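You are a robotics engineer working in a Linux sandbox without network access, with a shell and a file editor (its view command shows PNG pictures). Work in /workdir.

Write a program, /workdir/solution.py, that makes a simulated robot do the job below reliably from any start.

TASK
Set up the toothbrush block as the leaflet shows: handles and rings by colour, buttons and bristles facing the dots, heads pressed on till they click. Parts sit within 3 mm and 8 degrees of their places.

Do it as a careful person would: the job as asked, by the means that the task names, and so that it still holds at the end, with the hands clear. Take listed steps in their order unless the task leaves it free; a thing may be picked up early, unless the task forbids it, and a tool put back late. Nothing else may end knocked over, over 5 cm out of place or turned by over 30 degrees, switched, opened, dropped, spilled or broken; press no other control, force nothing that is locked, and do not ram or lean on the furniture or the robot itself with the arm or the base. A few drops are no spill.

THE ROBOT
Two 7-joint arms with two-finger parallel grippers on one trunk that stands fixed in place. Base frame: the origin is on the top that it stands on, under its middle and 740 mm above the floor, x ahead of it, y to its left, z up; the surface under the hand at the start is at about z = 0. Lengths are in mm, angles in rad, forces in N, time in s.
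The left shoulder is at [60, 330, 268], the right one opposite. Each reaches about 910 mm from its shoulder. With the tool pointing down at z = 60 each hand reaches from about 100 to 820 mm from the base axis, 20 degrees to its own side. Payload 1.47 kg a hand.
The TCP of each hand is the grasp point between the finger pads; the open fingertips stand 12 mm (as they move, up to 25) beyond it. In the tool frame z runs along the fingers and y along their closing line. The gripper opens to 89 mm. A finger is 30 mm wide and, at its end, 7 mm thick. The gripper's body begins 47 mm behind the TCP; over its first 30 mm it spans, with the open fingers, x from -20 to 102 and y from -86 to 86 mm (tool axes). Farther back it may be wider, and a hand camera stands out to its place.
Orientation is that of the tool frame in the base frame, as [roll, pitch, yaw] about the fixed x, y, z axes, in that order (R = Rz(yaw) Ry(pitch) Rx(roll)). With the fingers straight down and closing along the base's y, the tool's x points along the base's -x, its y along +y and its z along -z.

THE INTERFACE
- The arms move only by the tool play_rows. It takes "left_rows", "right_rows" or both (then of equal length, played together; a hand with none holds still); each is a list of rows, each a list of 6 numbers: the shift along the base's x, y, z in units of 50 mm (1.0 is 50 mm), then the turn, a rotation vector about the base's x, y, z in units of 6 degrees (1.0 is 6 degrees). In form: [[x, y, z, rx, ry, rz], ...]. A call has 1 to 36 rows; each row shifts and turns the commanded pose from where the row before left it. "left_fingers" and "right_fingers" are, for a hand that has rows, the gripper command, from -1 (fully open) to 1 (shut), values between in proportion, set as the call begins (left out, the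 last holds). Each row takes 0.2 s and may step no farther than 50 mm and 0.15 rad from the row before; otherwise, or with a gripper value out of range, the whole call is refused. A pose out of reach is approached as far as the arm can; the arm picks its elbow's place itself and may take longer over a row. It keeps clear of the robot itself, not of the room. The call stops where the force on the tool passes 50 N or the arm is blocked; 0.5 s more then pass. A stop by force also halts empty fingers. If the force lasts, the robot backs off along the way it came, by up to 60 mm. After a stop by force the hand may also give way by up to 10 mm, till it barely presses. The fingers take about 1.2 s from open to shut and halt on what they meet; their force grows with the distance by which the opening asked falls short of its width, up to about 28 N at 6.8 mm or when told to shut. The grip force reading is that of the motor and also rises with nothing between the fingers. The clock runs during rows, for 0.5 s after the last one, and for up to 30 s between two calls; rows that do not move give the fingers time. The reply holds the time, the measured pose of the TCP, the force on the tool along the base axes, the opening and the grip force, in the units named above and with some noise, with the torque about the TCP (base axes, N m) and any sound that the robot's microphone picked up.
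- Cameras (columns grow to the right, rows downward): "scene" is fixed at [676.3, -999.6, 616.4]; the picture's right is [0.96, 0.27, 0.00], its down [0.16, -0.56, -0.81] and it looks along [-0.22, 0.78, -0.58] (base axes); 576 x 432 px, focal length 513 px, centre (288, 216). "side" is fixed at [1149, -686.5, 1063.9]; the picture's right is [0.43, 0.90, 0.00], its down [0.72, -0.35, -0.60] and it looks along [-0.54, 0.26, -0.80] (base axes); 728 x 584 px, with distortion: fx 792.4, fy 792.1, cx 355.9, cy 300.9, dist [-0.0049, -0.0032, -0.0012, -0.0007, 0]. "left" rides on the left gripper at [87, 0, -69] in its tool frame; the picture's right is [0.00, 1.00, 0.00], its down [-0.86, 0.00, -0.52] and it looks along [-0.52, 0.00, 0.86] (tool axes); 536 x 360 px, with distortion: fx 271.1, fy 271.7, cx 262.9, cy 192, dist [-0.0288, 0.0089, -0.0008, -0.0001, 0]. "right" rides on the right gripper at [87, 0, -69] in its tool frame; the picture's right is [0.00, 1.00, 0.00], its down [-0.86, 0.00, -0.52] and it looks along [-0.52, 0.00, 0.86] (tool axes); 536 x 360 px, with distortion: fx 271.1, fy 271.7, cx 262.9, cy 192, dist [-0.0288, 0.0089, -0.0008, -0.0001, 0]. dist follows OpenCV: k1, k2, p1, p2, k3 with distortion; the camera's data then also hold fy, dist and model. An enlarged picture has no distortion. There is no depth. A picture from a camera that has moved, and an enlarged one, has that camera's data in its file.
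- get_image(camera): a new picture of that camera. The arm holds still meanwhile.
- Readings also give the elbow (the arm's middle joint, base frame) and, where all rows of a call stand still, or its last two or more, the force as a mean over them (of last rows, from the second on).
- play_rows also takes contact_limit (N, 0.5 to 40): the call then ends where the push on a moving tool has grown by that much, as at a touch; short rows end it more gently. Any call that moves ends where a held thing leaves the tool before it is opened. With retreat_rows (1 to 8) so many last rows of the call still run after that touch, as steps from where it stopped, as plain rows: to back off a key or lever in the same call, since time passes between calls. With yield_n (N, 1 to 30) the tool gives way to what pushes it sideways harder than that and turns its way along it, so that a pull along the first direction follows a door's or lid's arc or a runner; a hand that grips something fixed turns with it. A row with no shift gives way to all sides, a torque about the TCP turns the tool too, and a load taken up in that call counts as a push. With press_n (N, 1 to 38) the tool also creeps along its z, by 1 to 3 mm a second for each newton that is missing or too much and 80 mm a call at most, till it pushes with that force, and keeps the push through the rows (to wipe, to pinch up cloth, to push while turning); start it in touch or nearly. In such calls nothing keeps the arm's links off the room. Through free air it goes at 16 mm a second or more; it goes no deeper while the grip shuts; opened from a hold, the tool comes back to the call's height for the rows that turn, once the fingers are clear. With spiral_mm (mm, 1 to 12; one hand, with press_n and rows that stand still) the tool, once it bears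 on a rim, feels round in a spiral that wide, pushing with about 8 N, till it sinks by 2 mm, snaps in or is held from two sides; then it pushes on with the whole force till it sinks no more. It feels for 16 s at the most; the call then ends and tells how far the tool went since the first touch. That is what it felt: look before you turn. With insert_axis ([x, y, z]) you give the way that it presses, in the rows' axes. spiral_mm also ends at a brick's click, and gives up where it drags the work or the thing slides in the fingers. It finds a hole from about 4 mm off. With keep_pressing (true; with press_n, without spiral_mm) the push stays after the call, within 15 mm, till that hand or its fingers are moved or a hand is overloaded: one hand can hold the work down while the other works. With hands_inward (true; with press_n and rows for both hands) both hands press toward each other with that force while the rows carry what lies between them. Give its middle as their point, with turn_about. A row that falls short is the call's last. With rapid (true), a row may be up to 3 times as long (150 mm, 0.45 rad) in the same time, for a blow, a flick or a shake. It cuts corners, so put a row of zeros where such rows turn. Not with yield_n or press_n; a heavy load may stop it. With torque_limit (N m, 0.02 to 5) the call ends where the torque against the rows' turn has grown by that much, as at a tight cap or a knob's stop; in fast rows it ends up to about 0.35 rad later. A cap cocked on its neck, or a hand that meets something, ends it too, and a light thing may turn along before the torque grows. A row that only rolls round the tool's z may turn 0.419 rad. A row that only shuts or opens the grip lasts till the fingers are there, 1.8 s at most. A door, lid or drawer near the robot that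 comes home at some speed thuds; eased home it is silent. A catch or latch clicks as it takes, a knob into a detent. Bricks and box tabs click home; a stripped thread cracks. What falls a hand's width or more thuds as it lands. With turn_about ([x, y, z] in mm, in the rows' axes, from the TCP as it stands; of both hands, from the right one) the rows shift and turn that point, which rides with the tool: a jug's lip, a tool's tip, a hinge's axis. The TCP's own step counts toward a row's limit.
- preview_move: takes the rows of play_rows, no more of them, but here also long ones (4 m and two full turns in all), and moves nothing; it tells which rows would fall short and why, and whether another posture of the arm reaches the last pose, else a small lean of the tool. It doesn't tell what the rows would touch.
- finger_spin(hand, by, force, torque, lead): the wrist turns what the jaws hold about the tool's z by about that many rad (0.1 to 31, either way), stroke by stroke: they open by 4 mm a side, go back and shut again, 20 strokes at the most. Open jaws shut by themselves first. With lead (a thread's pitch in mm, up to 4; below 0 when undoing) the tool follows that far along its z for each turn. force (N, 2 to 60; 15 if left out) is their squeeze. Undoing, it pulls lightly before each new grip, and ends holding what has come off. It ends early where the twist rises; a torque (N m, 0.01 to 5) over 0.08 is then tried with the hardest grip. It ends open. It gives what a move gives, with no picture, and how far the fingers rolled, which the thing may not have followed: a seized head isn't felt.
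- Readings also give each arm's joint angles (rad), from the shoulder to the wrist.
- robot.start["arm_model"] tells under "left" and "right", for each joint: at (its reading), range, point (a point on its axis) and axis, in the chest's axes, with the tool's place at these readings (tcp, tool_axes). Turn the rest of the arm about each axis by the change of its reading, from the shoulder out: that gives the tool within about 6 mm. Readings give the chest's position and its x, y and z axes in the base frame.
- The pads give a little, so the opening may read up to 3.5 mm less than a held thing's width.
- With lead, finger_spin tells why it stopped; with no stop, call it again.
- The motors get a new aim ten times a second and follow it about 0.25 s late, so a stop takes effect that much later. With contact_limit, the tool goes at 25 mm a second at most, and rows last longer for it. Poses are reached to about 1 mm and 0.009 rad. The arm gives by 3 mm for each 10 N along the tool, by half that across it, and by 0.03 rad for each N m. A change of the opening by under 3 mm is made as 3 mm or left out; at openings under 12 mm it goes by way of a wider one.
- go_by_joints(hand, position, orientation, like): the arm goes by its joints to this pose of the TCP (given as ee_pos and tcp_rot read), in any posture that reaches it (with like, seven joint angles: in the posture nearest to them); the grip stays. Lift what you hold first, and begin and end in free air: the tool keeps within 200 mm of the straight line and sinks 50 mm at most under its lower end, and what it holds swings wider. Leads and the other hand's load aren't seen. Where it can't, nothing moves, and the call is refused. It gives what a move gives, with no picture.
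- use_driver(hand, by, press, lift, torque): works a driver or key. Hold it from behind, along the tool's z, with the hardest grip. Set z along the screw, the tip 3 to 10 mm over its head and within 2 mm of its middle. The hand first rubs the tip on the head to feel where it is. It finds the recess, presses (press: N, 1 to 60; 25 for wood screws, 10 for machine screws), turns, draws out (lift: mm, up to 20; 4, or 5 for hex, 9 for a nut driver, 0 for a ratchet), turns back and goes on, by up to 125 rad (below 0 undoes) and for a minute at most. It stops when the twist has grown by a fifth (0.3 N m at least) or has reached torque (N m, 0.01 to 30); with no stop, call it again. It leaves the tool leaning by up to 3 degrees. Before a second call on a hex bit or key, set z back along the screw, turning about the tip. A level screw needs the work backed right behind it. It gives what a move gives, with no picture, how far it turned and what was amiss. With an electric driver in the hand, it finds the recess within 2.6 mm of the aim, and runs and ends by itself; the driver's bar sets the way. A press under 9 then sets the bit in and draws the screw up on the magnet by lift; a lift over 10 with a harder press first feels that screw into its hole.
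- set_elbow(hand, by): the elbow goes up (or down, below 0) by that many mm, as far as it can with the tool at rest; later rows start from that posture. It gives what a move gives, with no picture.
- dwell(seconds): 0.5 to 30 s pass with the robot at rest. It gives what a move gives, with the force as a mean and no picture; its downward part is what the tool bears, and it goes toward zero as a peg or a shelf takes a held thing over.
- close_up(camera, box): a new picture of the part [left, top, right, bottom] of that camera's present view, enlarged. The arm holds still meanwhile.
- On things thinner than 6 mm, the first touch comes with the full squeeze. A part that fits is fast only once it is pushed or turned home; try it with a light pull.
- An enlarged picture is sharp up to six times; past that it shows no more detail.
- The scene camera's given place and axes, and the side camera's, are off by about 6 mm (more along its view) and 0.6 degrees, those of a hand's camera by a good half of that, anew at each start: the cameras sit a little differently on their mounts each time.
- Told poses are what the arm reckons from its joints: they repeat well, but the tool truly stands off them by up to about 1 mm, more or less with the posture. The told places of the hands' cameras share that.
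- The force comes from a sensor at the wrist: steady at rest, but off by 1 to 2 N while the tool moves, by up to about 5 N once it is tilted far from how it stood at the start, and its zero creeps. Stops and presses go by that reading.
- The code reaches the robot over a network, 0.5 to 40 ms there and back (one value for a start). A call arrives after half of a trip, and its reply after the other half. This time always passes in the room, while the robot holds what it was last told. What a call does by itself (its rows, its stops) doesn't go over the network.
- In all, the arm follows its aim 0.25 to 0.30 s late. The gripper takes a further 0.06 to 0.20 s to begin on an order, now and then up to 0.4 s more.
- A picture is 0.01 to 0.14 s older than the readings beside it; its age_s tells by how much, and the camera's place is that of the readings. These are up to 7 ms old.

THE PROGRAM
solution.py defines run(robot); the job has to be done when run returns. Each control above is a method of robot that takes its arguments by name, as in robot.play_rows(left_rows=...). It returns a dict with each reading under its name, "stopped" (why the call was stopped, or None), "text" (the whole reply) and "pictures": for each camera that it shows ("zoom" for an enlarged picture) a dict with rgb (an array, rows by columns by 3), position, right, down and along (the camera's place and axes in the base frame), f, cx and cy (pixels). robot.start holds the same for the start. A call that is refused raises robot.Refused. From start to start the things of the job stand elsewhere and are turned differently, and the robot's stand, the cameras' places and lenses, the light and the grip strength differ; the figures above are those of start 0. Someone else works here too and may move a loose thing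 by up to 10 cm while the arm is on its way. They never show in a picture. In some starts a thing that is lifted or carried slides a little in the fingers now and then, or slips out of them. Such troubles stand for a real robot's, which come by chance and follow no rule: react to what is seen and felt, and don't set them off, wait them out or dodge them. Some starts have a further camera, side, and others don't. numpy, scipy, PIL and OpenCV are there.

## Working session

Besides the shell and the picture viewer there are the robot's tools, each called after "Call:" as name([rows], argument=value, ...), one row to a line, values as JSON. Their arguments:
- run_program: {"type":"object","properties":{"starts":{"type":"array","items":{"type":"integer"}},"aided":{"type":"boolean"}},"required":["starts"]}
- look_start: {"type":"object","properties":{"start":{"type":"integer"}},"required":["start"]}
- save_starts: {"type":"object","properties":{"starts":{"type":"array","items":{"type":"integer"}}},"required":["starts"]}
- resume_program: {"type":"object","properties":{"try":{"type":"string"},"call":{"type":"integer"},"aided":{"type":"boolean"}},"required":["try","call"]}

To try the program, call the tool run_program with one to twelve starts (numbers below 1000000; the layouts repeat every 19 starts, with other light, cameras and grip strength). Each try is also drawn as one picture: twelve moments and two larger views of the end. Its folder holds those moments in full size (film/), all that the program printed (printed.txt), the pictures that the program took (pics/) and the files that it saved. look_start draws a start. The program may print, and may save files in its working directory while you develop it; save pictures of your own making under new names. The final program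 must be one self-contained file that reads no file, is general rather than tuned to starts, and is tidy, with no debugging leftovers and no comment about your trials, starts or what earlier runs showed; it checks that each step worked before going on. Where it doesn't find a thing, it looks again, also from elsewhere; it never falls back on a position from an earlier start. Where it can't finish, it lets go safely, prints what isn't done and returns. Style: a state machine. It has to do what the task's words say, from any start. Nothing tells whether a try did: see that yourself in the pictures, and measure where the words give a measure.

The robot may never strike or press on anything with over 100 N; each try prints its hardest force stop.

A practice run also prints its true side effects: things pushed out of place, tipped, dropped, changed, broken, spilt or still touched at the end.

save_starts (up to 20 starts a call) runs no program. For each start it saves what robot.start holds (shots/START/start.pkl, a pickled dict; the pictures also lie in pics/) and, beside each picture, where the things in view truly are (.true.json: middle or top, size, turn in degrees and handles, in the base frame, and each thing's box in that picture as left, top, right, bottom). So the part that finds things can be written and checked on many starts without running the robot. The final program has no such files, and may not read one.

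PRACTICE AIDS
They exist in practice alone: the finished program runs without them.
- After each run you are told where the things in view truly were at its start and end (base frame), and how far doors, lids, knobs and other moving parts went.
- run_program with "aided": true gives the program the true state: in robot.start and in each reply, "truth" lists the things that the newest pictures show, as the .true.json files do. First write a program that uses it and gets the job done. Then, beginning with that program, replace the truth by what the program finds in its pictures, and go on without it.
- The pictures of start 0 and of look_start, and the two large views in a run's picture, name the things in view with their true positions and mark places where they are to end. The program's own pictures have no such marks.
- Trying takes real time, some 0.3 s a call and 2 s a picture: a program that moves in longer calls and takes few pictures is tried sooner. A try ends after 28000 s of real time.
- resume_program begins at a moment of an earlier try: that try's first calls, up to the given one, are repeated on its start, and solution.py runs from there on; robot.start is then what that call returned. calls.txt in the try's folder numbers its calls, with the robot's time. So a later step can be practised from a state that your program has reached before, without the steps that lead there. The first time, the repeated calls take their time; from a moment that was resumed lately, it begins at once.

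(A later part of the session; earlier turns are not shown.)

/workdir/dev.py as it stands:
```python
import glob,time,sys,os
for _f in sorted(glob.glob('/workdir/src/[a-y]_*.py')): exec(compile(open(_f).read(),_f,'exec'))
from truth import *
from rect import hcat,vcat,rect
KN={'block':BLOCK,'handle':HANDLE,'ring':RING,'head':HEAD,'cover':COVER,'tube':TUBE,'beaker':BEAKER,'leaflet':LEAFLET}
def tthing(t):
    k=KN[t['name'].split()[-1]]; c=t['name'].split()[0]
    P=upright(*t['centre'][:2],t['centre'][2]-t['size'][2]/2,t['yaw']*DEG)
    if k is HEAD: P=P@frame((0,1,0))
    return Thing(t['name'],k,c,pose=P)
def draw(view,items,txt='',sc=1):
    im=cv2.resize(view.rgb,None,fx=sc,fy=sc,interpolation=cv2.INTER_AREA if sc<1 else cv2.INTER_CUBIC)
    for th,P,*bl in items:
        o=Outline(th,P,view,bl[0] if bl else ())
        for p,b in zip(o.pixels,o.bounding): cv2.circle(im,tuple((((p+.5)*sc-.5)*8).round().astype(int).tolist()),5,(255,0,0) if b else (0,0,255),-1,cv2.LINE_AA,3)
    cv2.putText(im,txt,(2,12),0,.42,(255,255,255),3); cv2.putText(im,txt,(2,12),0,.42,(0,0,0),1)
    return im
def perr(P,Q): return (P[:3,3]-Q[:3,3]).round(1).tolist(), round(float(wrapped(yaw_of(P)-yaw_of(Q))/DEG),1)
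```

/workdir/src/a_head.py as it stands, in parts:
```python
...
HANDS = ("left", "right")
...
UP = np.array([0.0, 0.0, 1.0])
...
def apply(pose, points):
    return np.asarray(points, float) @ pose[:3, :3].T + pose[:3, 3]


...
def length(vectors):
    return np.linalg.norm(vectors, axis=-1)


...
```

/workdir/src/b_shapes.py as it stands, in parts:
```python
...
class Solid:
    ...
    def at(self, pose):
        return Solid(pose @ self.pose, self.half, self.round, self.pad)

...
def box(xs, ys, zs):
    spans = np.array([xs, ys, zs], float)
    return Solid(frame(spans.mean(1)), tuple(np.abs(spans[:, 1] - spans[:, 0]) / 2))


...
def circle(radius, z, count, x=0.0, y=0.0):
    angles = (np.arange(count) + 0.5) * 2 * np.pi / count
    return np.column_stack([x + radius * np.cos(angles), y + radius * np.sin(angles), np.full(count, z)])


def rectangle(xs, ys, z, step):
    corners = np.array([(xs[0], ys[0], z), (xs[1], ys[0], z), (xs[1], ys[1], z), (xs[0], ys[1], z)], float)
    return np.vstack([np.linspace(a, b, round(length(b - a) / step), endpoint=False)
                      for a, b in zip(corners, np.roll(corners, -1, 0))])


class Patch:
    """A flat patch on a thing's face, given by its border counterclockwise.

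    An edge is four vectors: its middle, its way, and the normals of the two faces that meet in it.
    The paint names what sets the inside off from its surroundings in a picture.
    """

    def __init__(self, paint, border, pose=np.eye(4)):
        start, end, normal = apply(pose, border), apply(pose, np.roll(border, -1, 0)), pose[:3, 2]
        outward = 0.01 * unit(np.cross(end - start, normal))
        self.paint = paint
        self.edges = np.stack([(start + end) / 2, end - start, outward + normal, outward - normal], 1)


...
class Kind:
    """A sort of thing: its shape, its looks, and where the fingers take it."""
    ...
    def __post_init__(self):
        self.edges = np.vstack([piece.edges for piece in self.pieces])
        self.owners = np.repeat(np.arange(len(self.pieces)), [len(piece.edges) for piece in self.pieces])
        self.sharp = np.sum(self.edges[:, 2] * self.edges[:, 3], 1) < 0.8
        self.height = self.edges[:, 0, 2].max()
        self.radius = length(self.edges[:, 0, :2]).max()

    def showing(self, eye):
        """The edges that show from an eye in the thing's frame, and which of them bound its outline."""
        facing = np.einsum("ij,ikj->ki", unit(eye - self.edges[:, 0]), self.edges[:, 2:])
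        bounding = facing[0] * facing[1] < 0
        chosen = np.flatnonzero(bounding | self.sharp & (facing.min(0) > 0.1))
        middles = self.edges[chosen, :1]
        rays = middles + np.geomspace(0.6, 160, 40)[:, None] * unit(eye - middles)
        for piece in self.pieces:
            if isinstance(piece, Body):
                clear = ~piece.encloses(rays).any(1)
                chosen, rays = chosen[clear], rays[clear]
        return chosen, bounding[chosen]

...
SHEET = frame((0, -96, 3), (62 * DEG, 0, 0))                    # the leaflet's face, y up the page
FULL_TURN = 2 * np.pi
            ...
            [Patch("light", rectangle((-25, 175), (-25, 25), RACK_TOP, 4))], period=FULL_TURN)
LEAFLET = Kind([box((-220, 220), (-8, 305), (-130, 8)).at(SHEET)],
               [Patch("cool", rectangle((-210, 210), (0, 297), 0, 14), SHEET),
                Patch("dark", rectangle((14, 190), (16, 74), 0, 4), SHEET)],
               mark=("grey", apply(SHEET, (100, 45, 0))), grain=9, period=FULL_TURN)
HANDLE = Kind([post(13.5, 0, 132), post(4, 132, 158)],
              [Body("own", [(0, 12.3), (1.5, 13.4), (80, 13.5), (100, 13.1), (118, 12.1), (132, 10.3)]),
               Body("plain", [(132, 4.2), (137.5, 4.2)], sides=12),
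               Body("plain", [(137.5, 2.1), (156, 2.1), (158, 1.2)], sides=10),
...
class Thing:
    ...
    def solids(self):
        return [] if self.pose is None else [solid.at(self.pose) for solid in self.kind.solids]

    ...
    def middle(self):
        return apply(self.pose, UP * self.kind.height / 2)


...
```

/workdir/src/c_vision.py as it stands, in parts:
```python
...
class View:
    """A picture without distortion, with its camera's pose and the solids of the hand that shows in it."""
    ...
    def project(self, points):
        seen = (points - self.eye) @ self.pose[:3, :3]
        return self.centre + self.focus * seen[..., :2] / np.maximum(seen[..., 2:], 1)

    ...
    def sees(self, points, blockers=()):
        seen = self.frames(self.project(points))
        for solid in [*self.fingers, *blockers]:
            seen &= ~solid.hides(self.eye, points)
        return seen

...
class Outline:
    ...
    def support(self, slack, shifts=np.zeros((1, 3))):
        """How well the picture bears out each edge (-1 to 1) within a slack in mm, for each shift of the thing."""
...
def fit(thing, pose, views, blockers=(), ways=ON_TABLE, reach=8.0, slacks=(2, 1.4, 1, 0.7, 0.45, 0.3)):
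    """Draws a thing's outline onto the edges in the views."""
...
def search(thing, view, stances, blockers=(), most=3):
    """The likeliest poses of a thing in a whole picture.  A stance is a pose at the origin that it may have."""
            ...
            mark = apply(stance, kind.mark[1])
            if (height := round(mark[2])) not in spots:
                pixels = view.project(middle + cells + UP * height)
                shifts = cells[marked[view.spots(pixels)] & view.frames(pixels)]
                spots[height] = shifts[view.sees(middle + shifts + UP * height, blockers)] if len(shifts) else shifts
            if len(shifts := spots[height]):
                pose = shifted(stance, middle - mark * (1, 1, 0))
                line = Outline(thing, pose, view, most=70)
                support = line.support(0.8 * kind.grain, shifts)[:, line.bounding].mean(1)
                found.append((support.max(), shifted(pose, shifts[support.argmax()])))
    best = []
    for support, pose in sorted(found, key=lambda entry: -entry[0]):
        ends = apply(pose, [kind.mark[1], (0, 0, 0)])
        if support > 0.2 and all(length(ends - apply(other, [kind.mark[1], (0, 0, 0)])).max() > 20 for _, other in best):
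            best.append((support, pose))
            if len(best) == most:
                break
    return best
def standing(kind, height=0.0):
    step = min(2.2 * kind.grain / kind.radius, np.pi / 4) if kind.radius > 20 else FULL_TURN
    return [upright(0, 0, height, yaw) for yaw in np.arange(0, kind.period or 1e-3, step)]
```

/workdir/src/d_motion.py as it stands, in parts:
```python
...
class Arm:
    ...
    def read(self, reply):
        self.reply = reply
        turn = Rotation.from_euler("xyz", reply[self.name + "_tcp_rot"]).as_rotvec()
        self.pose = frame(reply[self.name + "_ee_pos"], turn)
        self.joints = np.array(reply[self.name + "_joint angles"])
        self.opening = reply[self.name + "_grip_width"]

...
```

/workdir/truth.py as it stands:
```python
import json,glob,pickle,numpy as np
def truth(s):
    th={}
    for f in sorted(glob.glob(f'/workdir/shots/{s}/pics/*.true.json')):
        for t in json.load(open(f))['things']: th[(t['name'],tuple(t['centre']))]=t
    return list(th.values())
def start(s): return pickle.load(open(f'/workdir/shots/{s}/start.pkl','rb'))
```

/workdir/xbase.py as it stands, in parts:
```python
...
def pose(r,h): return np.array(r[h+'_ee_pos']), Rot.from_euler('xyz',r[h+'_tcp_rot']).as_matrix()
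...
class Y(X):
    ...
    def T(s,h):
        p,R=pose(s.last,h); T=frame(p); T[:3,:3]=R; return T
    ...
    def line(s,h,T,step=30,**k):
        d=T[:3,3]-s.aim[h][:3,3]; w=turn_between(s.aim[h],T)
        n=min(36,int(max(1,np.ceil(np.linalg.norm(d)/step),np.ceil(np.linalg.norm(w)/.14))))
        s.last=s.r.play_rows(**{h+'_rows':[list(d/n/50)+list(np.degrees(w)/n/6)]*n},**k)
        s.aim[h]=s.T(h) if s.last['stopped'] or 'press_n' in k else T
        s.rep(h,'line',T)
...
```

View /workdir/pics/m.png

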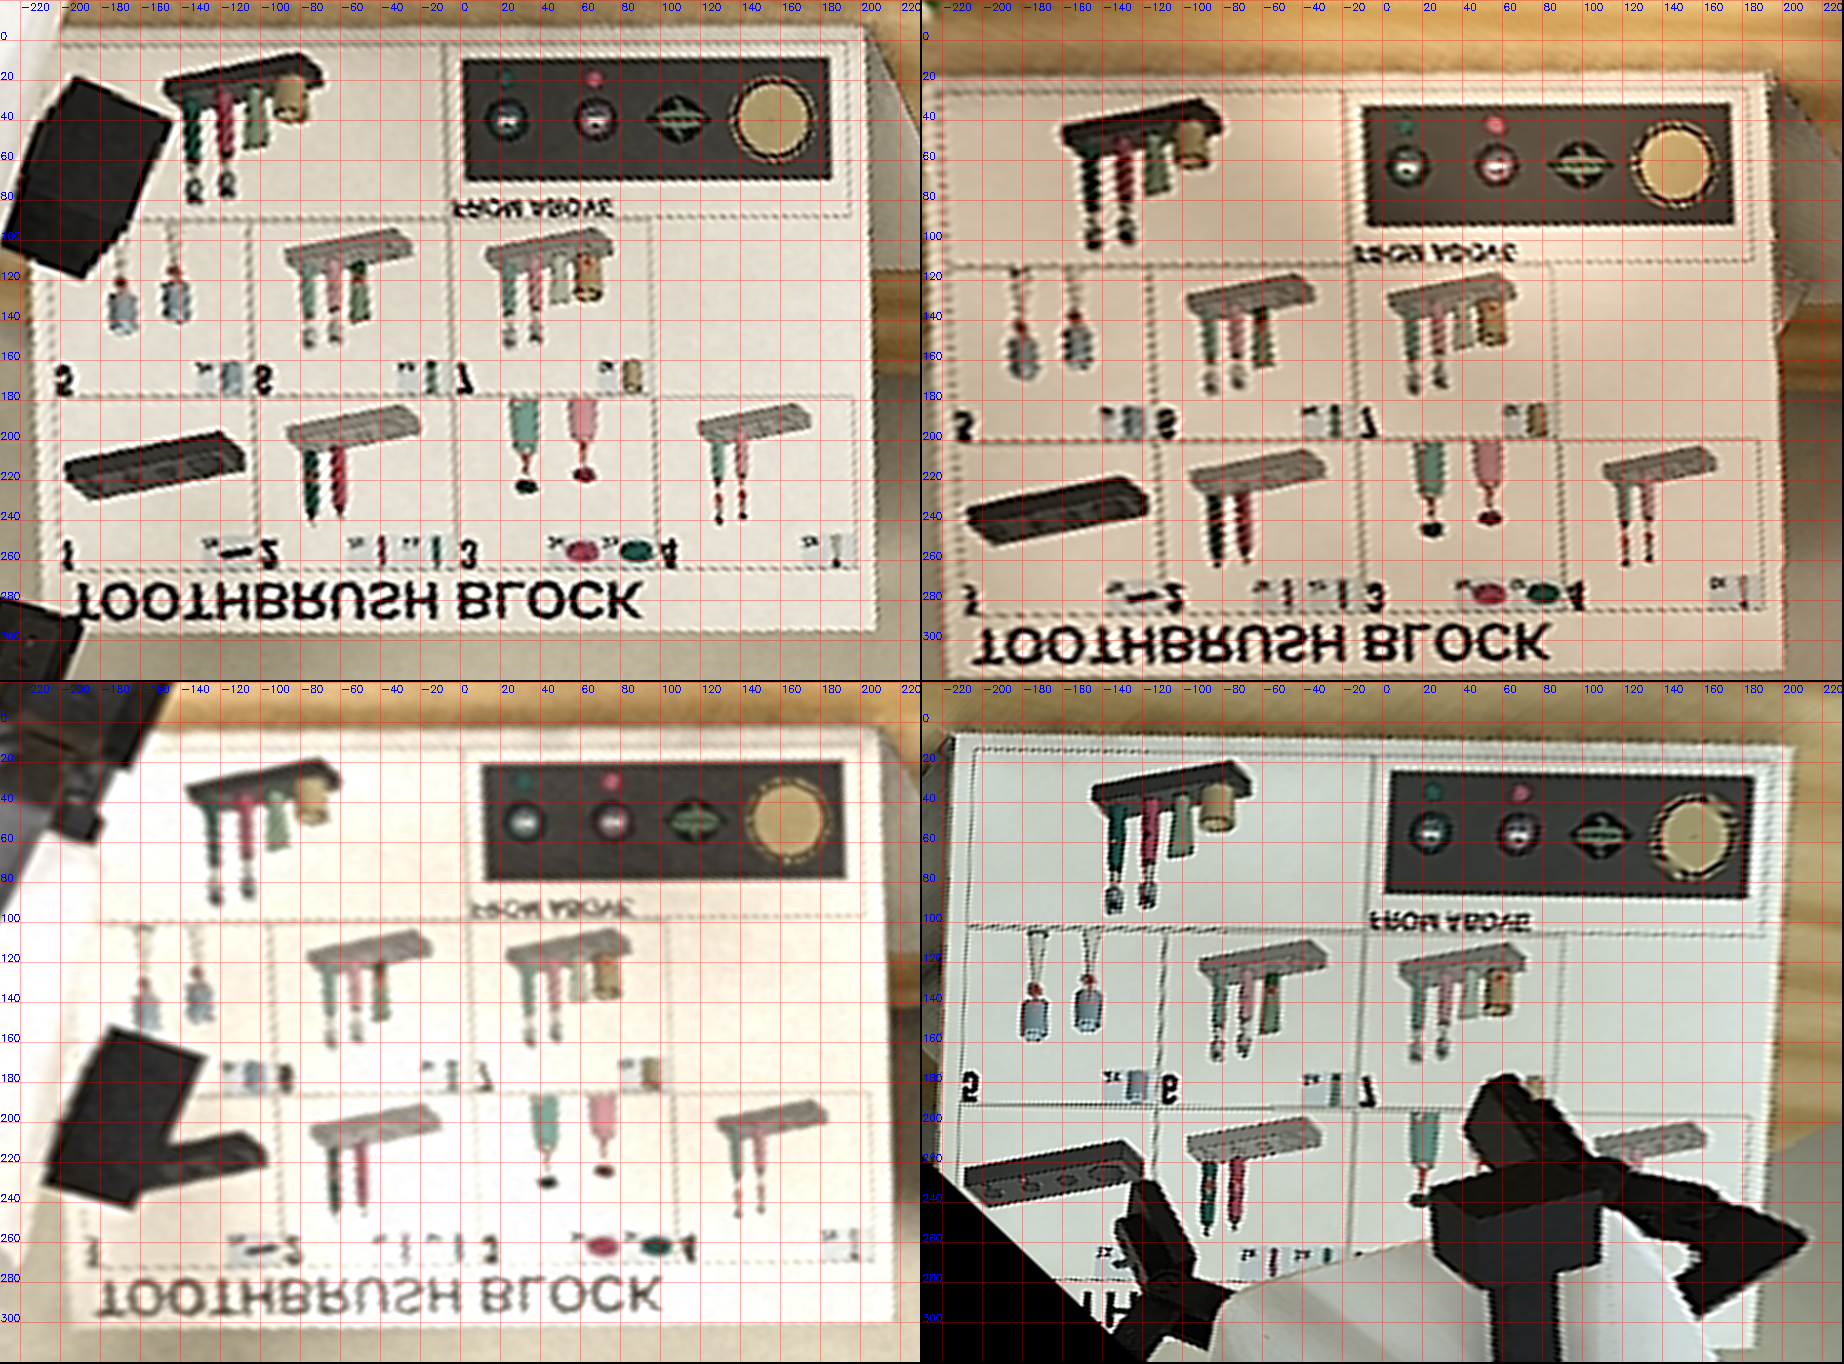

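```bash
cd /workdir; python3 - <<'E'
s=open('src/b_shapes.py').read()
old=s[s.index('LEAFLET = Kind'):s.index('HANDLE = Kind')]
new='''LEAFLET = Kind([box((-220, 220), (-8, 305), (-130, 8)).at(SHEET)],
               [Patch("cool", rectangle((-210, 210), (0, 299), 0, 25), SHEET),
                Patch("dark", rectangle((8, 191), (16, 77), 0, 5), SHEET),
                Patch("light", circle(19, 0, 20, 162, 46), SHEET),
                Patch("dark", polygon([(-195, 219), (-118, 202), (-106, 220), (-180, 236)], 0, 6), SHEET)],
               mark=("grey", apply(SHEET, (52, 62, 0))), grain=8, period=FULL_TURN)
'''
s=s.replace(old,new)
old=s[s.index('def rectangle'):s.index('class Patch')]
new='''def polygon(corners, z, step):
    corners = np.array([(x, y, z) for x, y in corners], float)
    return np.vstack([np.linspace(a, b, round(length(b - a) / step), endpoint=False)
                      for a, b in zip(corners, np.roll(corners, -1, 0))])


def rectangle(xs, ys, z, step):
    return polygon([(xs[0], ys[0]), (xs[1], ys[0]), (xs[1], ys[1]), (xs[0], ys[1])], z, step)


'''
s=s.replace(old,new)
s=s.replace('''        self.sharp = np.sum''','''        self.flat = np.array([isinstance(piece, Patch) for piece in self.pieces])[self.owners]
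        self.sharp = np.sum''')
s=s.replace('''bounding = facing[0] * facing[1] < 0''','''bounding = np.where(self.flat, facing[0] > 0.2, facing[0] * facing[1] < 0)''')
open('src/b_shapes.py','w').write(s)
s=open('src/c_vision.py').read()
s=s.replace('''                support = line.support(0.8 * kind.grain, shifts)[:, line.bounding].mean(1)
''','''                support = line.support(0.8 * kind.grain, shifts) @ line.bounding / max(line.bounding.sum(), 35)
''')
open('src/c_vision.py','w').write(s)
E
cat > t6.py <<'E'
from dev import *
for s in map(int,sys.argv[1:]):
    st=start(s); T={t['name']:tthing(t) for t in truth(s)}; out=[]
    for n,cams in(('leaflet',['scene','side','left','right']),):
      for cam in cams:
        v=View(st['pictures'][cam],opening=89 if cam in HANDS else None); t0=time.time(); th=T[n]
        c=search(th,v,[p for p in standing(th.kind) if p[0,1]>0])
        F=[(su,fit(th,p,[v],reach=12,slacks=(6,4,3,2))) for su,p in c]
        ok=lambda f: length(f.pose[:2,3]-th.pose[:2,3])<50 and abs(perr(f.pose,th.pose)[1])<6
        g=[x for x in F if ok(x[1])]; b=[x for x in F if not ok(x[1])]
        fm=lambda L: '%2d,%2d,%2d,%2d'%max((f.painted*100,f.sharp*100,f.share*99,su*100) for su,f in L) if L else '-----------'
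        out.append(fm(g)+'/'+fm(b))
    print(s,' | '.join(out),'%.1f'%(time.time()-t0),flush=True)
E
export OMP_NUM_THREADS=1; (timeout 500 python3 t6.py 0 1 2 3 4 5 6 7 8 9 > /tmp/a.txt &  timeout 500 python3 t6.py 10 11 12 13 14 15 16 17 18 > /tmp/b.txt; wait); cat /tmp/a.txt /tmp/b.txt
```

```text
0 80,75,99,84/56,39,92,57 | 85,79,99,86/35,44,99,50 | 92,78,88,78/61,41,91,61 | 98,85,44,52/ 0, 0, 0,56 1.0
1 65,68,92,70/49,48,93,53 | 81,80,97,76/47,41,80,49 | 86,71,60,59/28,30,60,44 | 85,80,75,72/42,33,83,51 1.2
2 86,79,99,88/50,38,99,61 | 93,78,89,87/33,43,65,45 | 91,77,86,82/54,54,69,41 | 95,65,41,60/44,26,43,44 1.7
3 74,54,99,62/45,49,99,51 | 75,67,99,81/57,47,99,54 | 91,76,54,53/ 8,17,18,42 | 95,89,65,64/34,35,85,37 1.3
4 92,88,77,67/49,39,99,61 | 73,70,99,77/40,43,99,60 | -----------/30,28,81,40 | 90,85,72,73/33,34,67,41 1.2
5 -----------/46,42,98,45 | 86,81,99,88/44,49,87,47 | 68,52,93,74/35,39,25,52 | -----------/23,23,56,36 0.7
6 90,81,95,83/42,38,94,49 | 83,83,99,85/43,39,99,51 | 92,78,87,76/34,32,85,41 | 98,90,48,64/ 0, 0, 0,54 1.5
7 77,73,99,75/28,46,86,47 | 84,70,75,69/46,55,99,63 | 97,85,57,63/27,29,67,44 | 52,63,84,60/43,42,66,47 1.4
8 86,81,99,87/39,45,99,51 | 64,77,99,73/ 0, 0, 0,55 | 91,82,92,82/----------- | 95,97,31,42/47,41,63,39 1.3
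9 76,74,99,71/46,39,99,54 | 77,68,99,79/38,51,99,53 | 94,94,35,37/ 0, 0, 0,44 | 94,85,72,67/46,45,72,43 1.3
10 80,73,99,86/43,36,99,54 | 88,84,99,90/43,50,99,51 | 92,86,61,63/45,37,49,45 | 97,98,31,39/ 0, 0, 0,44 0.8
11 81,70,99,76/36,37,99,51 | 85,75,99,91/37,36,99,54 | 88,71,86,76/30,27,84,47 | 97,82,58,64/55,37,59,44 0.8
12 81,82,99,81/43,38,99,52 | 88,81,79,73/49,40,90,54 | 91,80,85,84/30,28,87,39 | 92,89,50,53/ 0, 0, 0,57 1.2
13 85,77,99,71/----------- | 85,87,99,84/46,39,99,48 | 95,85,87,73/51,25,72,47 | -----------/25,29,83,33 0.7
14 88,80,99,90/42,35,99,52 | 85,76,99,87/30,25,99,49 | 90,84,74,71/38,33,70,41 | -----------/40,34,65,35 0.9
15 78,77,99,70/24,34,92,54 | 89,85,99,87/43,36,99,52 | -----------/46,42,53,41 | 94,90,46,55/62,66,59,43 1.2
16 81,73,96,82/29,27,93,50 | 81,78,99,86/31,42,99,49 | 86,78,62,71/56,59,96,68 | 98,86,48,49/ 5, 6,15,43 1.4
17 81,75,99,81/46,57,99,51 | 89,86,99,87/----------- | 78,63,91,76/23,27,53,43 | 97,91,51,49/ 4, 6,17,58 1.1
18 87,89,99,79/44,47,96,51 | 84,80,99,86/24,25,99,45 | 58,42,84,64/ 0, 0, 0,49 | 91,77,50,55/47,36,49,41 1.1
```

```bash
cd /workdir; cat > t8.py <<'E'
from dev import *
for s in map(int,sys.argv[1:]):
    st=start(s); TT=[tthing(t) for t in truth(s)]; T={t.name:t for t in TT}
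    bl=T['leaflet'].solids()+T['toothbrush block'].solids()+POLE
    for cam in ['scene','left','right']:
        v=View(st['pictures'][cam],opening=89 if cam in HANDS else None); out=[]; t0=time.time()
        for n in sorted(T):
            th=T[n]
            if th.kind in(BLOCK,LEAFLET): continue
            c=search(th,v,standing(th.kind,10 if th.kind is HEAD else 0),bl,6)
            vis=[t for t in TT if t.name==n and v.sees(t.middle()[None],bl)[0]]
            ok=[any(length(v.project(apply(p,UP*th.kind.height/2))-v.project(t.middle()))<14 for t in TT if t.name==n) for _,p in c]
            g=[su for (su,_),o in zip(c,ok) if o]; b=[su for (su,_),o in zip(c,ok) if not o]
            out.append('%s%d:%-5s/%2d'%(n[0]+n.split()[-1][:3],len(vis),','.join('%2d'%(x*99) for x in g[:max(1,len(vis))]),max(b+[0])*99))
        print('%2d'%s,cam[0],' '.join(out),'%.0f'%(time.time()-t0),flush=True)
E
export OMP_NUM_THREADS=1; (timeout 500 python3 t8.py 0 1 2 3 4 5 6 7 > /tmp/a.txt &  timeout 500 python3 t8.py 9 10 12 14 15 16 18 > /tmp/b.txt; wait); cat /tmp/a.txt /tmp/b.txt
```

```text
 0 s bcov2:99,98/83 bhea2:97,75/73 mtub1:82   /44 prin1:87   /66 phan1:63   /42 rbea1:     /50 trin1:86   /74 than1:67   /29 4
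 0 l bcov2:98,96/27 bhea0:     /51 mtub1:68   /37 prin0:     / 0 phan0:     /27 rbea0:     /40 trin1:55   / 0 than0:     / 0 1
 0 r bcov2:99,98/54 bhea2:86,83/43 mtub0:     /22 prin1:98   / 0 phan0:     / 0 rbea1:44   /37 trin1:82   /48 than0:     / 0 1
 1 s bcov2:96,95/55 bhea2:71   /74 mtub1:     /55 prin1:82   /23 phan1:     /19 rbea1:82   /40 trin1:56   /76 than1:     /36 2
 1 l bcov0:     / 0 bhea0:     /59 mtub0:     /34 prin0:     / 0 phan0:     /24 rbea0:     /26 trin0:     / 0 than0:     / 0 1
 1 r bcov1:91   /30 bhea0:     /49 mtub0:     /27 prin0:     / 0 phan0:     /21 rbea1:75   /33 trin0:     / 0 than0:     / 0 1
 2 s bcov2:98,95/93 bhea2:96,91/63 mtub1:74   /55 prin1:93   /54 phan1:73   /25 rbea1:     /46 trin1:73   /61 than1:47   /20 2
 2 l bcov1:98   /44 bhea0:     /55 mtub0:     /37 prin1:96   / 0 phan0:     /24 rbea0:     /34 trin0:     / 0 than0:     /25 0
 2 r bcov2:98,94/59 bhea2:85,83/55 mtub0:     /27 prin1:88   / 0 phan0:     / 0 rbea1:44   /33 trin1:62   / 0 than0:     / 0 1
 3 s bcov2:97,94/86 bhea2:76,70/73 mtub1:     /61 prin1:86   /71 phan1:61   /29 rbea1:42   /61 trin1:69   /69 than1:42   /21 2
 3 l bcov0:     /53 bhea0:     /59 mtub0:     /29 prin0:     / 0 phan0:     /24 rbea0:     /29 trin0:     / 0 than0:     /22 1
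 3 r bcov1:97   /59 bhea0:     /44 mtub0:     /25 prin0:     / 0 phan0:     / 0 rbea0:     /36 trin0:     / 0 than0:     / 0 1
 4 s bcov2:98,98/58 bhea2:79,64/68 mtub1:43   /59 prin1:95   /61 phan1:74   /23 rbea1:49   /44 trin1:     /54 than1:39   / 0 1
 4 l bcov0:     /79 bhea0:     /64 mtub0:     /62 prin0:     /48 phan1:84   /33 rbea0:     /32 trin0:     /44 than1:59   / 0 1
 4 r bcov0:     /39 bhea0:     /50 mtub0:     /33 prin0:     /53 phan1:73   /52 rbea0:     /35 trin0:     /29 than0:     /20 1
 5 s bcov2:98,96/84 bhea2:61   /67 mtub1:77   /78 prin1:96   /75 phan1:62   / 0 rbea1:     /41 trin1:75   /70 than1:58   /27 3
 5 l bcov0:     /50 bhea0:     /53 mtub0:     /36 prin0:     / 0 phan0:     /26 rbea0:     /36 trin0:     / 0 than0:     / 0 1
 5 r bcov1:98   /51 bhea0:     /51 mtub0:     / 0 prin1:88   / 0 phan0:     / 0 rbea1:47   /26 trin1:60   / 0 than0:     / 0 0
 6 s bcov2:99,98/62 bhea2:90   /71 mtub1:76   /74 prin1:86   /73 phan1:75   /22 rbea1:82   /45 trin1:67   /80 than1:66   /29 3
 6 l bcov2:98,96/24 bhea0:     /58 mtub0:     /45 prin1:93   / 0 phan0:     /21 rbea1:57   /42 trin0:     / 0 than0:     / 0 1
 6 r bcov2:98,98/55 bhea2:92   /54 mtub0:     /27 prin1:87   / 0 phan0:     / 0 rbea1:70   /42 trin1:86   / 0 than0:     / 0 1
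 7 s bcov2:97,89/90 bhea2:89,86/72 mtub1:76   /64 prin1:74   /68 phan1:75   /23 rbea1:71   /47 trin1:83   /75 than1:51   /30 2
 7 l bcov0:     /82 bhea0:     /64 mtub1:69   /57 prin0:     /57 phan1:77   /25 rbea0:     /37 trin0:     /71 than1:54   / 0 1
 7 r bcov0:     /53 bhea0:     /36 mtub0:     /20 prin0:     /31 phan0:     / 0 rbea0:     /25 trin0:     / 0 than0:     / 0 1
 9 s bcov2:99,98/86 bhea2:83,75/73 mtub1:88   /62 prin1:87   /73 phan1:78   /25 rbea1:76   /44 trin1:85   /97 than1:67   /38 4
 9 l bcov0:     /78 bhea0:     /71 mtub1:87   /43 prin0:     /57 phan1:78   /46 rbea0:     /44 trin0:     /76 than1:69   /29 1
 9 r bcov0:     /74 bhea0:     /61 mtub0:     /41 prin0:     /60 phan1:53   /36 rbea0:     /40 trin0:     /60 than1:59   /20 1
10 s bcov2:99   /99 bhea2:66   /96 mtub1:74   /52 prin1:     /89 phan1:69   /26 rbea1:     /43 trin1:     /87 than1:68   /23 4
10 l bcov1:98   /61 bhea1:     /49 mtub1:75   /35 prin0:     / 0 phan0:     /26 rbea1:     /34 trin1:71   / 0 than0:     /26 1
10 r bcov2:98   /60 bhea2:82,79/46 mtub0:     /28 prin1:91   / 0 phan0:     / 0 rbea1:70   /33 trin1:86   / 0 than0:     / 0 1
12 s bcov2:99,97/82 bhea2:95   /71 mtub1:76   /37 prin1:89   /61 phan1:58   /33 rbea1:65   /44 trin1:86   /75 than1:69   /31 4
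12 l bcov2:98,27/48 bhea2:44   /59 mtub0:     /33 prin1:89   / 0 phan0:     /24 rbea0:41   /35 trin1:31   / 0 than0:     /31 1
12 r bcov2:98   /60 bhea2:91   /58 mtub0:     / 0 prin1:87   / 0 phan0:     /19 rbea1:56   /36 trin1:90   / 0 than0:     /19 1
14 s bcov2:98,94/86 bhea2:98   /66 mtub1:63   /54 prin1:87   /71 phan1:73   /25 rbea1:70   /47 trin1:87   /83 than1:56   /26 3
14 l bcov1:98   /58 bhea2:61   /45 mtub0:     /22 prin0:     / 0 phan0:     /24 rbea1:64   /29 trin0:     / 0 than0:     /23 1
14 r bcov2:98,96/48 bhea2:93,41/54 mtub0:     / 0 prin1:98   / 0 phan0:     / 0 rbea0:     /36 trin1:87   / 0 than0:     / 0 0
15 s bcov2:99,98/75 bhea2:89,86/56 mtub1:80   /46 prin1:92   /38 phan1:74   /23 rbea1:51   /41 trin1:91   /60 than1:55   /33 2
15 l bcov0:     /80 bhea0:     /60 mtub1:64   /38 prin0:     /44 phan1:72   /22 rbea0:     /32 trin0:     /76 than1:56   /20 1
15 r bcov0:     /46 bhea0:     /53 mtub0:     /29 prin0:     / 0 phan0:     /34 rbea0:     /39 trin0:     / 0 than0:     /20 0
16 s bcov2:98,66/57 bhea2:92,85/55 mtub1:79   /37 prin1:96   /61 phan1:84   / 0 rbea1:38   /40 trin1:87   /57 than1:63   /28 3
16 l bcov1:98   /28 bhea0:     /46 mtub0:     /32 prin0:     / 0 phan0:     /22 rbea0:     /41 trin0:     / 0 than0:     / 0 1
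16 r bcov1:98   /58 bhea2:87,82/47 mtub0:     /23 prin1:92   / 0 phan0:     / 0 rbea1:70   /42 trin1:84   / 0 than0:     / 0 1
18 s bcov2:98,90/88 bhea2:92,82/77 mtub1:68   /60 prin1:89   /78 phan1:75   /35 rbea1:65   /46 trin1:80   /77 than1:61   /28 3
18 l bcov0:77   /47 bhea0:     /57 mtub0:     /28 prin0:     / 0 phan0:     /28 rbea0:     /35 trin1:95   / 0 than0:     /31 0
18 r bcov1:90   /44 bhea2:88,85/64 mtub0:     /26 prin1:93   / 0 phan0:     / 0 rbea1:73   /30 trin1:51   / 0 than0:     / 0 1
```

```bash
cd /workdir; df -h . | tail -1; ls runs/006_start0/pics | head -12; cat runs/006_start0/pics/$(ls runs/006_start0/pics | grep zoom.json | head -1); echo; head -8 runs/006_start0/calls.txt | cut -c1-200; python3 - <<'E'
import pickle
L=pickle.load(open('runs/006_start0/log.pkl','rb'))
r=L[0][2]; print(r.keys(), r['text'][:600], r['pictures']['zoom']['rgb'].shape, r['truth'][:1])
E
cat solution.py | tail -40
```

```text
/dev/vda        252G  1.8G   80G   3% /
000_left.json
000_left.png
000_right.json
000_right.png
000_scene.json
000_scene.png
000_side.json
000_side.png
005_zoom.json
005_zoom.png
013_zoom.json
013_zoom.png
{"position": [303.5, -149.5, 263.6], "right": [0.9462, -0.3235, -0.0021], "down": [-0.2753, -0.8085, 0.5201], "along": [-0.17, -0.4915, -0.8541], "f": 733.3, "cx": 268.1, "cy": 220.1, "age_s": 0.043}
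1 4.6 s go_by_joints
2 6.0 s play_rows
3 7.4 s play_rows
4 7.4 s close_up
5 8.6 s play_rows
6 9.4 s play_rows
7 10.2 s play_rows
8 11.8 s play_rows
dict_keys(['stopped', 'text', '2.70 times; it has an f, cx and cy of its own', 'truth', 'pictures']) 2.70 times; it has an f, cx and cy of its own (357, 536, 3) [{'name': 'toothbrush block', 'centre': [425.0, -259.0, 15.0], 'size': [256.0, 84.0, 30.0], 'yaw': -46.0, 'tilt': 0, 'foot_top_z': [0.0, 30.0]}]
        X.__init__(s,robot); st=robot.start
        chest=frame(st['chest position']); chest[:3,:3]=np.array(st['chest axes']).T
        s.c={h:Chain(st['arm_model'][h],chest) for h in HANDS}; s.aim={}
    def T(s,h):
        p,R=pose(s.last,h); T=frame(p); T[:3,:3]=R; return T
    def err(s,h,T): return (s.T(h)[:3,3]-T[:3,3]).round(1).tolist(), (turn_between(T,s.T(h))*1000).round().tolist()
    def rep(s,h,t,T):
        r=s.last
        print(t,r['clock'],'err',*s.err(h,T),'F',r[h+'_wrist_force'],'w',r[h+'_grip_width'],r[h+'_grip_force'],'q3',r[h+'_joint angles'][2],r['stopped'] or '',{k:v for k,v in r.items() if not k.startswith(('left_','right_','chest')) and 'allow' not in k and k not in('text','truth','pictures','clock','stopped')} or '')
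    def go(s,h,T):
        q,ok=s.c[h].solve(T[None])
        s.last=s.r.go_by_joints(hand=h,position=T[:3,3].tolist(),orientation=Rot.from_matrix(T[:3,:3]).as_euler('xyz').tolist(),like=q[0].tolist())
        s.aim[h]=T; s.rep(h,'go dq=%.2f'%np.abs(q[0]-s.last[h+'_joint angles']).max(),T)
    def line(s,h,T,step=30,**k):
        d=T[:3,3]-s.aim[h][:3,3]; w=turn_between(s.aim[h],T)
        n=min(36,int(max(1,np.ceil(np.linalg.norm(d)/step),np.ceil(np.linalg.norm(w)/.14))))
        s.last=s.r.play_rows(**{h+'_rows':[list(d/n/50)+list(np.degrees(w)/n/6)]*n},**k)
        s.aim[h]=s.T(h) if s.last['stopped'] or 'press_n' in k else T
        s.rep(h,'line',T)
    def gr(s,h,w):
        s.last=s.r.play_rows(**{h+'_rows':[[0]*6],h+'_fingers':float(np.clip(1-2*w/89,-1,1))}); s.rep(h,'grip %s'%w,s.aim[h])
    def settle(s,h,T,n=2):
        for i in range(n):
            M=s.T(h); A=frame(turn=turn_between(M,T))@s.aim[h]; A[:3,3]=s.aim[h][:3,3]+T[:3,3]-M[:3,3]
            import io,contextlib
            with contextlib.redirect_stdout(io.StringIO()): s.line(h,A)
            print(' settle',*s.err(h,T))
def run(robot):
    x=Y(robot); h='right'; x.aim[h]=x.T(h)
    def tr():
        r=robot.close_up(camera='right',box=[200,150,330,250]); return [ (t['centre'],t['yaw'],t['tilt'],t['foot_top_z'][0]) for t in r['truth'] if t['centre'][2]>80 and abs(t['centre'][0]-357)<20 and 'ring' not in t['name']]
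    H=x.T(h)
    x.line(h,raised(H,-22),2,contact_limit=8);print(x.err(h,H),tr())
    x.gr(h,30)
    x.line(h,raised(x.aim[h],-22),2,contact_limit=3);print(x.err(h,H),tr())
    for f in (10,15,20,26,32,38):
        x.last=robot.play_rows(right_rows=[[0]*6]*5,press_n=f); x.aim[h]=x.T(h); x.rep(h,'press %d'%f,H); print(tr())
        A=H.copy(); A[2,3]=x.T(h)[2,3]+2; x.line(h,raised(x.aim[h],2)); x.line(h,A)
    x.line(h,raised(x.aim[h],90)); print(tr())
    print(' '*3000)
```

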